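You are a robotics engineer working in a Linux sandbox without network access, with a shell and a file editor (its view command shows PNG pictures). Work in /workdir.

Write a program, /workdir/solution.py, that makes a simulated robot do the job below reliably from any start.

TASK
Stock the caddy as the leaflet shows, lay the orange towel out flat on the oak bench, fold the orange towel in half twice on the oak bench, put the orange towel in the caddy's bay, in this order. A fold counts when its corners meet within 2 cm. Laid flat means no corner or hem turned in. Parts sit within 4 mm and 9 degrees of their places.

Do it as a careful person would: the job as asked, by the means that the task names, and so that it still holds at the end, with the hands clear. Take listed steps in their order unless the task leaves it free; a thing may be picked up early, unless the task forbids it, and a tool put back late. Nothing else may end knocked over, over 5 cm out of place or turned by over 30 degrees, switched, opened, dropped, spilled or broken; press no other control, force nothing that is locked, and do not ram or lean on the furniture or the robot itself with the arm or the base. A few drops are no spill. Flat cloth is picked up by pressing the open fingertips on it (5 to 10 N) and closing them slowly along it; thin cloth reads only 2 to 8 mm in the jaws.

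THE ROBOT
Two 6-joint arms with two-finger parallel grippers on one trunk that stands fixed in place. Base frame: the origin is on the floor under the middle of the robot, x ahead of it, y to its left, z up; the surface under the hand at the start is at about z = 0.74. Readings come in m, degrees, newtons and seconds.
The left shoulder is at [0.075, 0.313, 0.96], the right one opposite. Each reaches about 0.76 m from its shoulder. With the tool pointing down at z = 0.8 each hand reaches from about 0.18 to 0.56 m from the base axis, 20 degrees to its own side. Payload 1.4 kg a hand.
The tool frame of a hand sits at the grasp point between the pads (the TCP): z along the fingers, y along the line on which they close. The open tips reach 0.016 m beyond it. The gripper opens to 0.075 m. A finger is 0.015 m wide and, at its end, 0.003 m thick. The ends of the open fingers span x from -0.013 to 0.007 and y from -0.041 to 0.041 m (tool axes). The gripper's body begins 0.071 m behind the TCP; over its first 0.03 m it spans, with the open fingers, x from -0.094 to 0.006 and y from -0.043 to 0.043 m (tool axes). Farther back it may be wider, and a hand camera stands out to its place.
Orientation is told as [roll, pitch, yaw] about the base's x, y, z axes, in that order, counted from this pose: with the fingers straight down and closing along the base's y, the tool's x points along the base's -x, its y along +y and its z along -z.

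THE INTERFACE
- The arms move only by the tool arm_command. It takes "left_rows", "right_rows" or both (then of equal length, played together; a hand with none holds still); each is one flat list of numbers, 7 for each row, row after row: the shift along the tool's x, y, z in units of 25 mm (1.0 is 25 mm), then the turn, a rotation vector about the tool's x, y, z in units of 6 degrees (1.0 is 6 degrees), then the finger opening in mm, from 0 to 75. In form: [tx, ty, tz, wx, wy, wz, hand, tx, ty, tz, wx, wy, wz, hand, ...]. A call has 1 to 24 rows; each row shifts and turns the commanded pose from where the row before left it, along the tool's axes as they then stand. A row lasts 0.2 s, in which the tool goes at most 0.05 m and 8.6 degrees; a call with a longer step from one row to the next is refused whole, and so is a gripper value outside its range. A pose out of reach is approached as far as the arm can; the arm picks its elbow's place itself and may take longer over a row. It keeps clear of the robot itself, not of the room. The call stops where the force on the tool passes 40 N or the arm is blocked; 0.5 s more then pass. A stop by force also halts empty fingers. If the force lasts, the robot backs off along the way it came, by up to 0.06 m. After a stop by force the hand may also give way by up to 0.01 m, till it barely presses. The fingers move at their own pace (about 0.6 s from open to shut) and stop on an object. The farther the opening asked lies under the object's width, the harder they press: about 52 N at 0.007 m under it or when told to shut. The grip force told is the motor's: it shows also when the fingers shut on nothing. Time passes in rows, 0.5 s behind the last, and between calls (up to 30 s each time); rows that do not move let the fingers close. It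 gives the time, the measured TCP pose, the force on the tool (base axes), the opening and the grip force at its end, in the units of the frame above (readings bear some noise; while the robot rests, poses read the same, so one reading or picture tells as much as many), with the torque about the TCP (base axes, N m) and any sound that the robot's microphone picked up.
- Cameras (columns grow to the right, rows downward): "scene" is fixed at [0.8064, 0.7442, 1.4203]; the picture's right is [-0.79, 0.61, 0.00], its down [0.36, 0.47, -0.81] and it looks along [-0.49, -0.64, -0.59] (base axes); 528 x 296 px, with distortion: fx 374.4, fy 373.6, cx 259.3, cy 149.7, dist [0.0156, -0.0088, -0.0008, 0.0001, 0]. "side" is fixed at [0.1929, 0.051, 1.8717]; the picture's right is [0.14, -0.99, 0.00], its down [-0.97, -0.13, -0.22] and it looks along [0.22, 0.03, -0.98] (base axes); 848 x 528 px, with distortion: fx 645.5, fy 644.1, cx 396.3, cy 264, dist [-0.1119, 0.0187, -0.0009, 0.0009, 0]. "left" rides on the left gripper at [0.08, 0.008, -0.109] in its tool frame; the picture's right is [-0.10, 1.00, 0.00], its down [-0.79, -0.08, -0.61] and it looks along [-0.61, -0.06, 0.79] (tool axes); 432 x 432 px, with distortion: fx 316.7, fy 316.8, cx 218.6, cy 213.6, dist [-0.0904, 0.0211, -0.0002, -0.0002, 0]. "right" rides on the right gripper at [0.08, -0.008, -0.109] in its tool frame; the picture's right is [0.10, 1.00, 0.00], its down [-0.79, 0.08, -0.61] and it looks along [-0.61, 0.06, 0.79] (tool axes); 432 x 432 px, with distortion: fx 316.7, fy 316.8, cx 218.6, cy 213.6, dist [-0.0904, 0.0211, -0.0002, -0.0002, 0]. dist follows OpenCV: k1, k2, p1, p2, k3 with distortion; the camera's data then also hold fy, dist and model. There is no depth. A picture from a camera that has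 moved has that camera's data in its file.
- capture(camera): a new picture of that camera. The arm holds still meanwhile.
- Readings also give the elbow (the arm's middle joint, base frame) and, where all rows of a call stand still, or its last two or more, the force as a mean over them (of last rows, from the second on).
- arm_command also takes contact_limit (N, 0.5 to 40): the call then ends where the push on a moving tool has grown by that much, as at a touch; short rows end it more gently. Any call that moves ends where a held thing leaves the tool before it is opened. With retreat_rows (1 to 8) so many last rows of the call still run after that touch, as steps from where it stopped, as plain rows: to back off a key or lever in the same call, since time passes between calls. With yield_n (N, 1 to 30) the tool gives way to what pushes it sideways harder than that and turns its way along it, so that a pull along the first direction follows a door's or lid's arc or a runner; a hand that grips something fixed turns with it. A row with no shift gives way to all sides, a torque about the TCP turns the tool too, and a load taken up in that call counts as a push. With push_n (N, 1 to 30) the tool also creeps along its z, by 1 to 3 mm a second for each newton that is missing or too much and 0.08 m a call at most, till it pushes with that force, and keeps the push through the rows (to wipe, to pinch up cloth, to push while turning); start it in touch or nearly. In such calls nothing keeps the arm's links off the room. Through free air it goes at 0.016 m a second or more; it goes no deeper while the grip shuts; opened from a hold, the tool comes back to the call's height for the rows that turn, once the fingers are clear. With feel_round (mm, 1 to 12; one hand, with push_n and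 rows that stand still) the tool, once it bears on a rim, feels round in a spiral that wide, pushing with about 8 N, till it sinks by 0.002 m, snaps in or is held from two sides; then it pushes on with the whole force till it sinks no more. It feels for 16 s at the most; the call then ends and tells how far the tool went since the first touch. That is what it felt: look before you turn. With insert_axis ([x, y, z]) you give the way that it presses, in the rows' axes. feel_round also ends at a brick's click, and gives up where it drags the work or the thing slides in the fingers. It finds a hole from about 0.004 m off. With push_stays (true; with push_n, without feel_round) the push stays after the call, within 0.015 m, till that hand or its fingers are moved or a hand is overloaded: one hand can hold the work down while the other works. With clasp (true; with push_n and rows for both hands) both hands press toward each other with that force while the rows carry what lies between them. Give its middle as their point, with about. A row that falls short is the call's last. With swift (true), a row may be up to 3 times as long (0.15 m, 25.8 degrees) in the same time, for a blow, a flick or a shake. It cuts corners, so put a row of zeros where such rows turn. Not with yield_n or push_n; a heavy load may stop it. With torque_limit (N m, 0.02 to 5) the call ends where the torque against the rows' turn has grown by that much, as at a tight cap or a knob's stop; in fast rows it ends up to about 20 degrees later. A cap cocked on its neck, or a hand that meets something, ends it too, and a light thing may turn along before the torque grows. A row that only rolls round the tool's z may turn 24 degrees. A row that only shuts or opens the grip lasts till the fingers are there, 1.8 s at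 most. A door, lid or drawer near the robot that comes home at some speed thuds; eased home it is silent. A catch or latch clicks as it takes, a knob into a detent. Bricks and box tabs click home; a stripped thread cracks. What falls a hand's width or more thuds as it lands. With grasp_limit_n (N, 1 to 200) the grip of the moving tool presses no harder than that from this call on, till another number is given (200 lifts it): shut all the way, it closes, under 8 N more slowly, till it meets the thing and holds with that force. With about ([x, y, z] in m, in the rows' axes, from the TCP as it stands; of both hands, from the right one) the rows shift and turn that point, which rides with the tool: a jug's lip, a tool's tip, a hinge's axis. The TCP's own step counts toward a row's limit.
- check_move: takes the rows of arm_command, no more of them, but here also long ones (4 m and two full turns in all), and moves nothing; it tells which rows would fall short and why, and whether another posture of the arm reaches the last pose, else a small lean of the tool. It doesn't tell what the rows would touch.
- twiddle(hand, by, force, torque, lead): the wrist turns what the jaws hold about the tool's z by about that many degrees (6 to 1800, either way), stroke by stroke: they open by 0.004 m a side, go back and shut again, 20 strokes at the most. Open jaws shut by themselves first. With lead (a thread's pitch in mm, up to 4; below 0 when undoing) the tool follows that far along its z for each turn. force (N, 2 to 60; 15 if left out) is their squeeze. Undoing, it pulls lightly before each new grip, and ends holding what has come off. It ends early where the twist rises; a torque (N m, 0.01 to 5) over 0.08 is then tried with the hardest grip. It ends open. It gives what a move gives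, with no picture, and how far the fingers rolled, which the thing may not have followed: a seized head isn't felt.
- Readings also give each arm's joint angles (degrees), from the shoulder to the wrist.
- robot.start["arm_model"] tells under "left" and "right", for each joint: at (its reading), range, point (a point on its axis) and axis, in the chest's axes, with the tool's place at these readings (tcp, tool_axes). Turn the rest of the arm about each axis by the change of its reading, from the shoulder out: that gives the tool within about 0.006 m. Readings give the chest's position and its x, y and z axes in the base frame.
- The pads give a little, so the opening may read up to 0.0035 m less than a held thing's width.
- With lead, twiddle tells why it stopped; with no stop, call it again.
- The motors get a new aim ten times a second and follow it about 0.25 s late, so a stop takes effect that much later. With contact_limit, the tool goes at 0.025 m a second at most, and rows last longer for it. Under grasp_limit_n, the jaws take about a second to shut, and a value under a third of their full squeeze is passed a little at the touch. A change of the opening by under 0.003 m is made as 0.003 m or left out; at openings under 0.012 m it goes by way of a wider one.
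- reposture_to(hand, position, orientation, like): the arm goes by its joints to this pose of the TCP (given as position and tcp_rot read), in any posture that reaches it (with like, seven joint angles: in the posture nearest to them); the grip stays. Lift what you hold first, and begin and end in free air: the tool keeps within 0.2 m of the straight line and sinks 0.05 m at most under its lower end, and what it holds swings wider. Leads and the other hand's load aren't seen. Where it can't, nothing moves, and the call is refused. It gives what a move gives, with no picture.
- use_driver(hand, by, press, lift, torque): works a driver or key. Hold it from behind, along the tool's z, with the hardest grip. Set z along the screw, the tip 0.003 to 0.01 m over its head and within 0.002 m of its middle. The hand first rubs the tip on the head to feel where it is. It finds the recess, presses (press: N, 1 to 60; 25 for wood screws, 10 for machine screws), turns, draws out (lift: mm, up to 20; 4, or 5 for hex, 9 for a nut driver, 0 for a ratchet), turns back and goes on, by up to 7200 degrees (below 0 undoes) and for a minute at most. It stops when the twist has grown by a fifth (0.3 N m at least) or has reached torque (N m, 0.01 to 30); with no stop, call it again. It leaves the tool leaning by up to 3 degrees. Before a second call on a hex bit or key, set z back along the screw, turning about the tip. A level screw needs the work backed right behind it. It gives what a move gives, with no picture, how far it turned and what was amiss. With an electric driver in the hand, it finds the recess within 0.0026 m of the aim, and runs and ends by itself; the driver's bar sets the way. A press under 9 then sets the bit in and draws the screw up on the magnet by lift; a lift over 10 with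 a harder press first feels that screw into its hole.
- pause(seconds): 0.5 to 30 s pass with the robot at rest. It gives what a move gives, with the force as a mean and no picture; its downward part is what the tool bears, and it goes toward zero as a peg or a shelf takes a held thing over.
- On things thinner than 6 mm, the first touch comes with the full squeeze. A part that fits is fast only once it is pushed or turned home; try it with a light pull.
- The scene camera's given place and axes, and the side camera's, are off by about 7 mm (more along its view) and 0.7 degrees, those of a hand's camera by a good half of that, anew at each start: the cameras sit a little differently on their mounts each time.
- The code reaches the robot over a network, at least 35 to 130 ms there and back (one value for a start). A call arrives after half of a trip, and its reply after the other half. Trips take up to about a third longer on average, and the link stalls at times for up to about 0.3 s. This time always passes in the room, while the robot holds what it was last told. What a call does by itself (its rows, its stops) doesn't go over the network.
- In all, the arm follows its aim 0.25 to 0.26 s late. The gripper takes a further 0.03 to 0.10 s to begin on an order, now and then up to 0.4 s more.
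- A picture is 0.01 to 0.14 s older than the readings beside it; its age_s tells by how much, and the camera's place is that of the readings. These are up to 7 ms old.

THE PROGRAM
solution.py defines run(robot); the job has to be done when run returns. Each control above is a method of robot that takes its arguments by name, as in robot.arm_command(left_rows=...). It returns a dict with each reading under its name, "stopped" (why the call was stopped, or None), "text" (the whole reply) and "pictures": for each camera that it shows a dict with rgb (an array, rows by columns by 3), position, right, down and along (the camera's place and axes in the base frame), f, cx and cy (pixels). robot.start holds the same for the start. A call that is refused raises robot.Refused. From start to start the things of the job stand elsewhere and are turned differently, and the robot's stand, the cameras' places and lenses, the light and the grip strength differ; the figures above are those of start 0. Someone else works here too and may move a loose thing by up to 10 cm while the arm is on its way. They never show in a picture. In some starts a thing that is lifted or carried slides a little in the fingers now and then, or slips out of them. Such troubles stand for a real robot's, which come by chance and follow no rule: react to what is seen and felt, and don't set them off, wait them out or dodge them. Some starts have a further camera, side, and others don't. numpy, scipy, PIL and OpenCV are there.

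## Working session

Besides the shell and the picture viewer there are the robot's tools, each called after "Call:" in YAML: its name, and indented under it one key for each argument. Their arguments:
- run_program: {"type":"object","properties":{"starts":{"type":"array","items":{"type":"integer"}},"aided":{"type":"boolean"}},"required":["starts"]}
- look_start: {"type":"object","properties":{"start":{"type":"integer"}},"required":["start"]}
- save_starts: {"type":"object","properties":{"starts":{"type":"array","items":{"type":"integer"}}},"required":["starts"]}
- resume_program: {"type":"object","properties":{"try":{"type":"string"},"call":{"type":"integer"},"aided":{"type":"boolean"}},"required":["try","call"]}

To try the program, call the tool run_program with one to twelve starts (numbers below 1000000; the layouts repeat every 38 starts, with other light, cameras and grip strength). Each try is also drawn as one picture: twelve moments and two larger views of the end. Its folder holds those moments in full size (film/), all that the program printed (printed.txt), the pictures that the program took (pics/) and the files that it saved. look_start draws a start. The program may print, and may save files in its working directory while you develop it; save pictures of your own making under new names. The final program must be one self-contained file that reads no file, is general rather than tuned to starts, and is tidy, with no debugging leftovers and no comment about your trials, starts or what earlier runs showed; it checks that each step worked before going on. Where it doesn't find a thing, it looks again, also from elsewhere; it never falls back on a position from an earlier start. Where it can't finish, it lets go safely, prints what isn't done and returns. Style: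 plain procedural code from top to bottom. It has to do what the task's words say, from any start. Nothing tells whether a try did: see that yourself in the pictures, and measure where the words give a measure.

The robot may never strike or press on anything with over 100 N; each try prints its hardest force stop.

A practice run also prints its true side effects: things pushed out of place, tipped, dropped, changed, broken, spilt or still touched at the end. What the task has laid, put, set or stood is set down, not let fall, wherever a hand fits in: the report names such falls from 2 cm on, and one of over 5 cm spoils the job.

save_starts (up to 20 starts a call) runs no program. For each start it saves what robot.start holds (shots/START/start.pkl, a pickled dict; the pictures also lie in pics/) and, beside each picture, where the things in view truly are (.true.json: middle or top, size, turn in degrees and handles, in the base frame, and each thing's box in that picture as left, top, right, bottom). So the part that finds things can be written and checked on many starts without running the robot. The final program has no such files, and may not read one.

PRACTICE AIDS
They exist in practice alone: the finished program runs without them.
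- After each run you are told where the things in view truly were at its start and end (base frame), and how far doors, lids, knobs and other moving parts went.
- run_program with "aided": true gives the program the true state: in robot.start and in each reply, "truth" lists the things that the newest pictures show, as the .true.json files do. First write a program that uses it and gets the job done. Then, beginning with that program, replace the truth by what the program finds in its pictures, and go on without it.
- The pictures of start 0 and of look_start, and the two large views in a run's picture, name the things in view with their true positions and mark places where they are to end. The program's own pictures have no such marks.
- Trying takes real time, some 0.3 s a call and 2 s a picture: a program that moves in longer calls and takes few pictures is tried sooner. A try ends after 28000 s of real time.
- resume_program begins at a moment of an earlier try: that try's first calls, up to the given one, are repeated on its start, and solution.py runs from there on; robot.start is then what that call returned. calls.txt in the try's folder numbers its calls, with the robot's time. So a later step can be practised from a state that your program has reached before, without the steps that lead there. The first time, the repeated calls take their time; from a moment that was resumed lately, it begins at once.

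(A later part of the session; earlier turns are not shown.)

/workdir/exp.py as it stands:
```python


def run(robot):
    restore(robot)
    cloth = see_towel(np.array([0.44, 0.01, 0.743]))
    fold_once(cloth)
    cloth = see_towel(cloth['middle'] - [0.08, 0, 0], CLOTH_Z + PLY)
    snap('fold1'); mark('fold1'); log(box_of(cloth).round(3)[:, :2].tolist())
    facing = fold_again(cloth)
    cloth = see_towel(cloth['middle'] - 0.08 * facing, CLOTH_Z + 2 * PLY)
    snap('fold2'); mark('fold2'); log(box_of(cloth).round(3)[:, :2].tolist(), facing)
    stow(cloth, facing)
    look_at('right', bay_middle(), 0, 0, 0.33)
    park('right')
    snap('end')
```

```bash
cd /workdir && ls && wc -l src/*.py exp.py && cat src/towel.py
```

```text
D.pkl
__pycache__
ba.py
dv.py
exp.py
exp_collect.py
exp_rep.py
exp_t1.py
exp_t2.py
exp_t3.py
exp_t4.py
lib.py
lib2.py
mk.sh
mkres.sh
mont.py
pics
prof.py
runs
sh.sh
shots
solution.py
src
start0
sw.sh
t1.py
t10.py
t11.py
t12.py
t13.py
t14.py
t15.py
t16.py
t17.py
t18.py
t19.py
t2.py
t20.py
t21.py
t22.py
t23.py
t24.py
t25.py
t26.py
t27.py
t28.py
t29.py
t3.py
t30.py
t31.py
t32.py
t33.py
t34.py
t35.py
t36.py
t37.py
t38.py
t39.py
t4.py
t40.py
t41.py
t42.py
t43.py
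t5.py
t6.py
t7.py
t8.py
t9.py
towel_v1.py
towel_v2.py
towel_v3.py
tt.py
v
    75 src/bench.py
   175 src/cal.py
    43 src/cam.py
    57 src/dev.py
    56 src/devmore.py
    63 src/devmotion.py
    96 src/kin.py
   333 src/move.py
    54 src/see.py
   231 src/see2.py
   414 src/stock.py
   201 src/survey.py
   444 src/towel.py
    15 exp.py
  2257 total


# ---------------------------------------------------------------- seeing the towel

SIDE = 0.31
FINE = 0.002
CLOTH_Z = BENCH_Z + 0.003


def cloth_map(views, middle, z=CLOTH_Z):
    """The towel as seen from above: its mask on a fine grid, how deep inside it each cell lies, and its outline, anticlockwise."""
    span = np.arange(-0.32, 0.32, FINE)
    origin = np.array([middle[0] + span[0], middle[1] + span[0], z])
    share, seen = share_of(views, "orange", np.stack(np.broadcast_arrays(middle[0] + span[:, None], middle[1] + span[None, :], z), -1))
    labels, count = ndimage.label(ndimage.binary_closing(ndimage.binary_opening(share > 0.5, iterations=2), iterations=2))
    if not count or np.bincount(labels.ravel())[1:].max() * FINE ** 2 < 0.004:
        return None
    mask = ndimage.binary_erosion(ndimage.binary_fill_holes(labels == 1 + np.argmax(np.bincount(labels.ravel())[1:])))
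    cells = max(cv2.findContours(mask.T.astype(np.uint8), cv2.RETR_EXTERNAL, cv2.CHAIN_APPROX_NONE)[0], key=len)[::-1, 0]
    ring = ndimage.gaussian_filter1d(cells * FINE, 1.0, axis=0, mode="wrap")
    run = np.concatenate([[0], np.cumsum(np.linalg.norm(np.roll(ring, -1, 0) - ring, axis=1))])
    outline = np.column_stack([np.interp(np.arange(0, run[-1], FINE), run[:-1], ring[:, k], period=run[-1]) for k in (0, 1)])
    return {"origin": origin, "mask": mask, "outline": origin + np.pad(outline, ((0, 0), (0, 1))), "area": mask.sum() * FINE ** 2,
            "depth": FINE * (ndimage.distance_transform_edt(mask) - ndimage.distance_transform_edt(~mask)).astype(np.float32),
            "middle": origin + np.append(np.argwhere(mask).mean(0) * FINE, 0), "unseen": int((ndimage.binary_dilation(mask, iterations=3) & ~mask & (seen == 0)).sum())}


def depth_in(cloth, points):
    """How far inside the towel's outline the points lie."""
    return sample(cloth["depth"] + 1, (np.asarray(points) - cloth["origin"])[..., 1::-1] / FINE) - 1


def corners_of(cloth, reach=0.026):
    """The sharp corners of the outline: place, angle, and the ways along the two edges."""
    outline, k = cloth["outline"], round(reach / FINE)
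    after, before = np.roll(outline, -k, 0) - outline, np.roll(outline, k, 0) - outline
    angle = np.degrees(np.arctan2(np.cross(after, before)[:, 2], (after * before).sum(1))) % 360
    sharpest = np.nonzero((angle == ndimage.minimum_filter1d(angle, 2 * k + 1, mode="wrap")) & (angle < 135))[0]
    return [{"at": outline[i] - 0.002 * unit(after[i] + before[i]), "angle": angle[i], "index": i} for i in sharpest]


def whole_hems(cloth):
    """The stretches of the outline that are straight, as long as a side and end in corners: pairs of ends, anticlockwise."""
    corners, hems = corners_of(cloth), []
    for a in corners:
        for b in corners:
            chord = b["at"] - a["at"]
            if abs(np.linalg.norm(chord) - SIDE) < 0.02 and max(a["angle"], b["angle"]) < 122:
                between = np.roll(cloth["outline"], -a["index"], 0)[:(b["index"] - a["index"]) % len(cloth["outline"])]
                if np.abs((between - a["at"]) @ cross(UP, unit(chord))).max() < 0.022:
                    hems.append((a["at"], b["at"]))
    return hems


def box_of(cloth):
    """The four corners, anticlockwise, of the straight sides that best fit the outline."""
    outline = cloth["outline"]
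    box = np.pad(cv2.boxPoints(cv2.minAreaRect((outline[:, :2] * 1000).astype(np.float32))) / 1000.0, ((0, 0), (0, 1))) + outline[0, 2] * UP
    box = box[np.argsort([bearing(corner - box.mean(0)) for corner in box])]
    normals, offsets = [], []
    for a, b in zip(box, np.roll(box, -1, 0)):
        along, inward = ((outline - a) @ np.column_stack([unit(b - a), cross(UP, unit(b - a))])).T
        own = (np.abs(along / np.linalg.norm(b - a) - 0.5) < 0.4) & (inward < 0.3 * np.linalg.norm(box - np.roll(box, 1, 0), axis=1).min())
        slope, start = np.polyfit(along[own], inward[own], 1) if own.sum() > 5 else (0.0, 0.0)
        normals.append(cross(UP, unit(b - a)) - slope * unit(b - a))
        offsets.append(normals[-1] @ a + start)
    return np.array([np.linalg.solve([normals[k - 1], normals[k], UP], [offsets[k - 1], offsets[k], outline[0, 2]]) for k in range(4)])


def is_flat(cloth):
    """Whether the towel shows as its whole square, with no corner or hem turned in."""
    box = box_of(cloth)
    sides = np.linalg.norm(box - np.roll(box, 1, 0), axis=1)
    log('flat?', np.round(box[:, :2], 3).tolist(), sides.round(3), depth_in(cloth, box).round(3), round(cloth['area'] / SIDE ** 2, 3))  #dev
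    return cloth["area"] > 0.965 * SIDE ** 2 and np.abs(sides - SIDE).max() < 0.016 and depth_in(cloth, box).min() > -0.012


def see_towel(middle, z=CLOTH_Z):
    """Both hands look down on the towel in turn."""
    views = []
    for hand in OTHER:
        park(OTHER[hand])
        state["grip"][hand] = 75.0
        for shift, tilt in ((-0.05, -15), (0.06, -5)):
            views.append(look_at(hand, middle + [shift, 0, 0], -0.6 * bearing(middle - ARM_BASE[hand]), tilt, 0.38))
    park("right")
    return cloth_map([view for view in views if view], middle, z)


def edge_shift(view, start, end, outward):
    """How far outward of this line the view shows the towel's edge, or 0 if it doesn't show it."""
    steps = np.arange(-0.04, 0.04, 0.001)
    pixels = project(view, np.linspace(start, end, 16)[:, None] + steps[:, None] * outward)
    clear, orange = sample(view["clear"], pixels) > 0.99, sample(colour_mask(view, "orange"), pixels) > 0.5
    inside, beyond = (ndimage.minimum_filter1d(clear & part, 7, axis=1) for part in (orange, ~orange))
    found = np.array([steps[4 + np.argmax(row)] + 0.0005 for row in inside[:, :-8] & beyond[:, 8:] if row.any()])
    agreeing = max((found[np.abs(found - shift) < 0.003] for shift in found), key=len, default=[])
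    log('edge', len(found), len(agreeing), np.round(np.mean(agreeing), 4) if len(agreeing) else '')  #dev
    return float(np.mean(agreeing)) if len(agreeing) >= 4 else 0.0


# ---------------------------------------------------------------- handling cloth
# A hold is where the fingertips touch the cloth and how the hand is turned: x, y, z, yaw, tilt and lean.
# The tilt keeps both fingertips level; the lean raises the left one.

TIP = np.array([0.005, 0.0, 0.016])
LOW_TILTS, HIGH_TILTS = range(-12, 43, 6), range(-11, 71, 9)
GOOD = 6.0


def hold_pose(hold):
    R = rot(heading(hold[3]) * math.radians(hold[5])) @ tool_axes(hold[3], hold[4])
    return hold[:3] - R @ TIP, R


def hold_now(hand):
    p, R = tool_now(hand)
    yaw, lean, back = Rotation.from_matrix(R @ TOOL_DOWN.T).as_euler("ZXY", degrees=True)
    return np.array([*(p + R @ TIP), yaw, -back, lean])


def shifted(hold, shift):
    return hold + np.pad(shift, (0, 3))


def above(hold, height):
    return shifted(hold, height * UP)


def lead(stations, step=0.02, **options):
    """Leads the hands together through the stations, each of which gives a hold for every hand."""
    stations = [{hand: hold_now(hand) for hand in stations[0]}] + list(stations)
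    paths = {hand: [] for hand in stations[0]}
    for a, b in zip(stations, stations[1:]):
        count = max(steps_between(hold_pose(a[hand]), hold_pose(b[hand]), step) for hand in paths)
        for hand in paths:
            paths[hand] += [read_joints(hand, *hold_pose(hold)) for hold in np.linspace(a[hand], b[hand], count + 1)[1:]]
    return command(paths, **options)


def ease(hand, hold, opening=0.04):
    """The merit of a hold: the degrees that the joints have left there, or 1 for each 3 mm of clearance."""
    reach = within_reach(hand, hold_pose(hold))
    return min(reach, clearance(hand, hold_pose(hold), opening, None, ("towel", "bench")) / 0.003 - 2, GOOD) if reach > -8 else reach


def best_of(candidates, merits):
    """The first of the candidates whose least merit is the highest, after that merit."""
    best = -math.inf, None
    for candidate in candidates:
        least = GOOD
        for merit in merits(candidate):
            least = min(least, merit)
            if least <= best[0] + 0.1:
                break
        else:
            best = least, candidate
        if best[0] >= GOOD:
            break
    return best


def hold_options(hand, places, tilt, tilts, opening=0.04):
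    """Holds at these places, rows of cost, point, yaw and lean, with each tilt: their merits and the holds, the best first."""
    options = [(min(merit, 4 * merit) - cost - 0.04 * abs(hold[4] - tilt), hold) for cost, point, yaw, lean in places
               for hold in (np.array([*point, yaw, t, lean]) for t in tilts) for merit in [ease(hand, hold, opening)]]
    return sorted(options, key=lambda option: -option[0])[:45]


def best_station(options):
    """The holds, one from each hand's options, that suit best and keep the arms apart, after their merit."""
    if len(options) == 1:
        return next((choices[0][0], {hand: choices[0][1]}) for hand, choices in options.items())
    left, right = ([(merit, hold, arm_balls(hand, read_joints(hand, *hold_pose(hold)))) for merit, hold in options[hand]] for hand in OTHER)
    merit, a, b = max(((min(a[0], b[0]) + 0.5 * max(a[0], b[0]) + 1000 * min(apart(a[2], b[2]) - 0.012, 0), a[1], b[1]) for a in left for b in right), key=lambda choice: choice[0])
    return merit / 1.5, {"left": a, "right": b}


def station(wishes, twists=(0, -12, 12, -28, 28), leans=(1.0, 0.6, 0.3, 0.0)):
    """The holds nearest to the wished ones that the hands can take, at the same points."""
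    tilts = LOW_TILTS if min(wish[2] for wish in wishes.values()) < 0.8 else HIGH_TILTS
    merit, holds = best_station({hand: hold_options(hand, [(0.1 * abs(twist) + 0.08 * abs(lean - wish[5]), wish[:3], wish[3] + twist, lean)
                                                           for twist in twists for lean in {part * wish[5] for part in leans}], wish[4], tilts) for hand, wish in wishes.items()})
    log('station', round(merit, 1), {h[0]: np.round(v, 3).tolist() for h, v in holds.items()})  #dev
    return holds


def pinch_places(cloth, corner, yaw, opening, margin, turns=range(-75, 76, 15)):
    """For yaws about this one, the place nearest to the corner that has both open fingertips on the cloth."""
    span = np.arange(-0.08, 0.081, 0.002)
    points, places = corner + np.stack(np.meshgrid(span, span, [0.0]), -1).reshape(-1, 3), []
    for turn in turns:
        tips = [points + s * (opening / 2 + 0.002) * heading(yaw + turn + 90) + a * heading(yaw + turn) for s in (-1, 1) for a in (-0.002, 0.004)]
        far = np.linalg.norm(points - corner, axis=1) + (np.min([depth_in(cloth, tip) for tip in tips], axis=0) < margin)
        places.append((0.05 * abs(turn) + 150 * max(0.0, far.min() - 0.5 * opening - 1.5 * margin), points[np.argmin(far)], yaw + turn, 0.0))
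    return places


def bear_on(hand, hold, force):
    """Lowers the fingers in small steps till they rest, and bears on them."""
    for _ in range(8):
        gap = hold_now(hand)[2] - hold[2]
        if gap < 0.001 or (nudge(hand, min(gap, 0.004))[2] > -0.0008 and gap < 0.003):
            break
    for push in (2.0, force):
        for _ in range(4):
            if press(hand, TIP, push)[2] > -0.0012:
                break
    log('pressed', hand, np.round((hold_now(hand) - hold) * [1000, 1000, 1000, 1, 1, 1], 1), state['reply'][hand + '_contact_force'], extra())  #dev


def touch_down(hand, hold, opening, force):
    """Sets the open fingers on the cloth. False if the hand doesn't get there."""
    state["grip"][hand] = 1000 * opening
    travel(hand, hold_pose(above(hold, 0.03)), ("towel",))
    lead([{hand: above(hold, 0.012)}], 0.008)
    settle(hand, hold_pose(above(hold, 0.008))[0], 0.0015)
    if np.linalg.norm((hold_now(hand) - hold)[:3]) > 0.02:
        return False
    bear_on(hand, hold, force)
    return True


def close_on(holds, force, keep_still=np.zeros(3)):
    """Closes the fingers slowly along the cloth, but for those on the side keep_still. Gives the holds as they then are."""
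    for _ in range(3):
        rows, count = {}, int(max(width_now(hand) for hand in holds) / 0.004) + 1
        for hand in holds:
            (p, R), width, closing = state["aim"][hand], width_now(hand), heading(holds[hand][3] + 90)
            shift = width / 2 * np.sign(closing @ keep_still) * closing
            state["aim"][hand], state["grip"][hand] = (p + shift, R), 0.0
            rows[hand] = [[*(shift @ R / count / 0.025), 0, 0, 0, 1000 * w] for w in np.linspace(width, 0, count + 1)[1:]] + [STILL + [0.0]] * 2
        if not play(rows, grasp_limit_n=200):
            break
        for hand in holds:
            state["grip"][hand] = 1000 * width_now(hand)
            press(hand, TIP, force)
    for hand in holds: log('closed', hand, np.round((hold_now(hand) - holds[hand]) * [1000, 1000, 1000, 1, 1, 1], 1), state['reply'][hand + '_contact_force'], width_now(hand), extra())  #dev
    return {hand: np.array([*hold_now(hand)[:2], *hold[2:]]) for hand, hold in holds.items()}


def holding(hands, least):
    return all(width_now(hand) > least for hand in hands)


def let_go(hands, opening, way, sweep=0.04):
    """Opens the fingers just over the bench, strokes what they held flat along the way, and lifts the hands."""
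    holds = {hand: hold_now(hand) for hand in hands}
    for hand in holds:
        state["grip"][hand] = 1000 * opening
    for ahead, height in ((min(0.35 * opening, sweep), 0.003), (sweep, 0.008)):
        lead([{hand: shifted(hold, ahead * way + height * UP) for hand, hold in holds.items()}], 0.008, touching=True)
    lead([{hand: above(hold_now(hand), 0.05) for hand in holds}], 0.01)


def pinch(holds, opening, force, inward, least):
    """Presses the open fingers on the cloth, closes the outer one along it and lifts a little.

    Gives the holds with the fingers shut where the inner one stood, or lets go again if the jaws hold too little."""
    if all(touch_down(hand, hold, opening, force) for hand, hold in holds.items()):
        for hand in holds: look(hand)  #dev
        closing = {hand: heading(hold[3] + 90) for hand, hold in holds.items()}
        inner = {hand: hold_now(hand)[:2] + opening / 2 * np.sign(closing[hand] @ inward) * closing[hand][:2] for hand in holds}
        lead([{hand: above(hold, 0.01) for hand, hold in close_on(holds, force, inward).items()}], 0.004)
        if holding(holds, least):
            return {hand: np.array([*inner[hand], *hold[2:]]) for hand, hold in holds.items()}
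    log('PINCH FAILED', [width_now(hand) for hand in holds])  #dev
    let_go(holds, opening, -inward, 0.015)
    return None


def carry(stations, least, step=0.015):
    """Leads the hands through the stations with the cloth. False if they lose it or don't get there."""
    for _ in range(3):
        if not lead(stations, step, touching=True) or not holding(stations[0], least):
            break
        away = [sum(np.linalg.norm((hold_now(hand) - hold)[:3]) for hand, hold in holds.items()) for holds in stations]
        stations = stations[min(int(np.argmin(away)) + 1, len(stations) - 1):]
    return holding(stations[0], least) and all(np.linalg.norm((hold_now(hand) - hold)[:3]) < 0.04 for hand, hold in stations[-1].items())


def room_at(middle, way, half, overhang=0.012):
    """The merit of a patch of the bench, so long along the way and so wide: 1 for each 3 mm to the nearest thing or the front edge."""
    points = middle + np.vstack([rim_points(half, 0), [[a * half[0], b * half[1], 0] for a in (-1, 1) for b in (-1, 1)]]) @ rot(UP * math.radians(bearing(way))).T
    return min(gaps(points, ("bench", "towel")).min(), points[:, 0].min() - state["front"] + overhang) / 0.003


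def spots_near(point, step=0.02):
    """Places on the bench, the nearest first."""
    spots = np.stack(np.meshgrid(np.arange(state["front"] + 0.08, 0.57, step / 2), np.arange(-0.2, 0.21, step), [CLOTH_Z]), -1).reshape(-1, 3)
    return spots[np.argsort(np.linalg.norm(spots - point, axis=1))]


# ---------------------------------------------------------------- folding
# A hem is pinched across, with the outer finger at its very edge, so that only a curl stands in the jaws.
# It is carried over in an arc, and the hand leans on to lay that curl out flat.

ARC = ((0.14, 0.045), (0.37, 0.08), (0.63, 0.08), (0.84, 0.05), (0.97, 0.016), (1.0, 0.008))
PLY = 0.005
# By the number of layers: the opening, the push, and the least that the shut jaws read when they hold them all.
PINCHES = {1: (0.036, 7, 0.0016), 2: (0.046, 12, 0.0035), 4: (0.06, 12, 0.0065)}


def leaning(yaw, way, angle):
    """The lean that lays the hand over toward the way."""
    return -angle * float(heading(yaw + 90) @ way)


def edge_options(hand, edge, outward, layers, twists, beyond=-0.001):
    """Holds across the edge at this point, with the outer finger on the bench so far beyond it."""
    opening = PINCHES[layers][0]
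    places = [(0.06 * abs(twist), edge + (beyond - opening / 2) * out + 0.0012 * (layers - 1) * UP, yaw, leaning(yaw, out, 3 * layers))
              for twist in twists for out in [heading(bearing(outward) + twist)] for side in (-90, 90) for yaw in [wrap(bearing(out) + side)]]
    return hold_options(hand, places, 10, LOW_TILTS, opening)


def mirrored(vector, way):
    return vector - 2 * (vector @ way) * way


def arc(holds, ends, way, parts):
    """The stations on which the hands carry a hem over to the ends."""
    stations = []
    for part, height in parts:
        wishes = {}
        for hand, hold in holds.items():
            yaw = hold[3] + part * wrap(bearing(mirrored(heading(hold[3]), way)) - hold[3])
            wishes[hand] = np.array([*(hold[:3] + part * (ends[hand] - hold[:3]) + height * UP), yaw, min(hold[4], 20), leaning(yaw, way, 35 * part)])
        stations.append(station(wishes))
    return stations


def turn_over(holds, ends, way, layers, edges):
    """Carries the held hem over. On the way each hand looks at the edges, rows of two ends and the way outward, that it is to meet."""
    opening, _, least = PINCHES[layers]
    done = carry(arc(holds, ends, way, ARC[:4]), least)
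    if done:
        for hand in holds:
            view, moved = look(hand), np.zeros(3)
            for start, end, outward in edges[hand]:
                moved += edge_shift(view, start + moved, end + moved, outward) * outward
            ends[hand] = ends[hand] + moved
        snap('over', ('scene',))  #dev
        stations = arc(holds, ends, way, ARC[4:])
        done = carry(stations, least, 0.01)
        for hand, hold in stations[-1].items():
            settle(hand, hold_pose(hold)[0], 0.002)
            log('down', hand, np.round(hold_now(hand), 4), np.round(hold, 4)); look(hand)  #dev
        snap('down', ('scene',))  #dev
    else:
        lead([station({hand: np.array([*hold_now(hand)[:2], CLOTH_Z + 0.03, holds[hand][3], 10, 0]) for hand in holds})], touching=True)
    let_go(holds, 0.6 * opening, way)
    return done


def fold_once(cloth):
    """Both hands take the far corners and lay them on the near ones."""
    box = box_of(cloth)
    near, far = (dict(zip(("right", "left"), sorted(part, key=lambda corner: corner[1]))) for part in np.split(box[np.argsort(box[:, 0])], 2))
    way = unit(sum(near.values()) - sum(far.values()))
    outward = {hand: unit(far[hand] - far[OTHER[hand]]) for hand in far}
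    options = {hand: edge_options(hand, far[hand] - 0.017 * outward[hand], -way, 1, np.sign(outward[hand][1]) * np.arange(0, 46, 15)) for hand in far}
    opening, force, least = PINCHES[1]
    holds = pinch(best_station(options)[1], opening, force, way, least)
    if not holds:
        return False
    log('holds', holds); snap('1pinched', ('scene',))  #dev
    ends = {hand: near[hand] + mirrored(hold[:3] - far[hand], way) + 0.002 * way + PLY * UP for hand, hold in holds.items()}
    edges = {hand: [(corner - 0.02 * outward[hand], corner - 0.06 * outward[hand], way), (corner - 0.006 * way, corner - 0.04 * way, outward[hand])] for hand, corner in near.items()}
    return turn_over(holds, ends, way, 1, edges)


def fold_again(cloth):
    """One hand takes the middle of the strip's end and lays it on the other end. Gives the way that the new fold faces."""
    box = box_of(cloth)
    right, left = (part[np.argsort(part[:, 0])] for part in np.split(box[np.argsort(box[:, 1])], 2))
    plans = []
    for taken, met in ((right, left), (left, right)):
        way = unit(met.mean(0) - taken.mean(0))
        for hand in OTHER:
            merit, hold = edge_options(hand, taken.mean(0), -way, 2, (0, -12, 12))[0]
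            end = (2, met.mean(0) - 0.02 * way + 0.03 * UP, hold[3], leaning(hold[3], way, 30))
            plans.append((min(merit, 2 + hold_options(hand, [end], 10, LOW_TILTS)[0][0]) + (way[1] > 0), hand, hold, taken, met, way))
    log('plans', [(round(p[0], 1), p[1]) for p in plans])  #dev
    _, hand, hold, taken, met, way = max(plans, key=lambda plan: plan[0])
    opening, force, least = PINCHES[2]
    holds = pinch({hand: hold}, opening, force, way, least)
    if not holds:
        return None
    log('holds', holds); snap('2pinched', ('scene',))  #dev
    ends = {hand: met[0] + mirrored(holds[hand][:3] - taken[0], way) + 0.002 * way + 2 * PLY * UP}
    return -way if turn_over(holds, ends, way, 2, {hand: [(met[0], met[1], way)]}) else None


# ---------------------------------------------------------------- stowing
# The folded towel is taken by the middle of its last fold, where all layers are joined. It hangs from there,
# and is led down a ramp into the bay, so that its hems land first.

RAMP = ((-0.095, 0.17), (-0.085, 0.135), (-0.04, 0.09), (0.015, 0.04), (0.035, 0.025))


def bay_middle():
    caddy = state["things"]["caddy"]
    return np.array([*(caddy["at"] + caddy["axes"][:, :2] @ BAY_MIDDLE[:2])[:2], CADDY_FLOOR])


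def ramp_holds(hold, turn, way):
    """The holds on the ramp into the bay for a hand that is turned so far from this one."""
    yaw = wrap(hold[3] + turn)
    return [np.array([*(bay_middle() + ahead * way + height * UP), yaw, hold[4], leaning(yaw, way, angle)]) for (ahead, height), angle in zip(RAMP, (0, 0, 10, 20, 25))]


def stow(cloth, facing):
    """The right hand carries the twice folded towel into the caddy's bay."""
    box = box_of(cloth)
    fold = box[np.argsort(box @ facing)[2:]]
    outward = cross(unit(fold[0] - fold[1]), UP)
    outward, along = outward * np.sign(outward @ facing), bearing(state["things"]["caddy"]["axes"][:, 0])
    plans = [(merit - 0.1 * abs(twist), hold, heading(along + quarter + twist)) for merit, hold in edge_options("right", fold.mean(0), outward, 4, (0,), 0.004)
             for quarter in (0, 90, 180, 270) for twist in (0, -7, 7)]

    def merits(plan):
        merit, hold, way = plan
        yield merit
        for k, step in enumerate(ramp_holds(hold, bearing(way) - bearing(outward), way)[::-2]):
            yield ease("right", step) + 2 * k

    merit, (_, hold, way) = best_of(sorted(plans, key=lambda plan: -plan[0]), merits)
    log('stow', merit, hold, way)  #dev
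    opening, force, least = PINCHES[4]
    holds = pinch({"right": hold}, opening, force, -outward, least)
    if not holds:
        return False
    snap('3pinched', ('scene',)); look('right')  #dev
    ramp = [station({"right": step}) for step in ramp_holds(hold, bearing(way) - bearing(outward), way)]
    raised = np.array([*(holds["right"][:3] - 0.06 * outward + 0.16 * UP), hold[3], hold[4], 0])
    carry([station({"right": raised})], least)
    snap('3up', ('scene',)); look('right')  #dev
    carry(ramp[:1], least)
    snap('3over'); look('right')  #dev
    done = carry(ramp[1:], least, 0.01)
    snap('3down'); look('right')  #dev
    let_go(holds, 0.03, way, 0.035)
    return done
```

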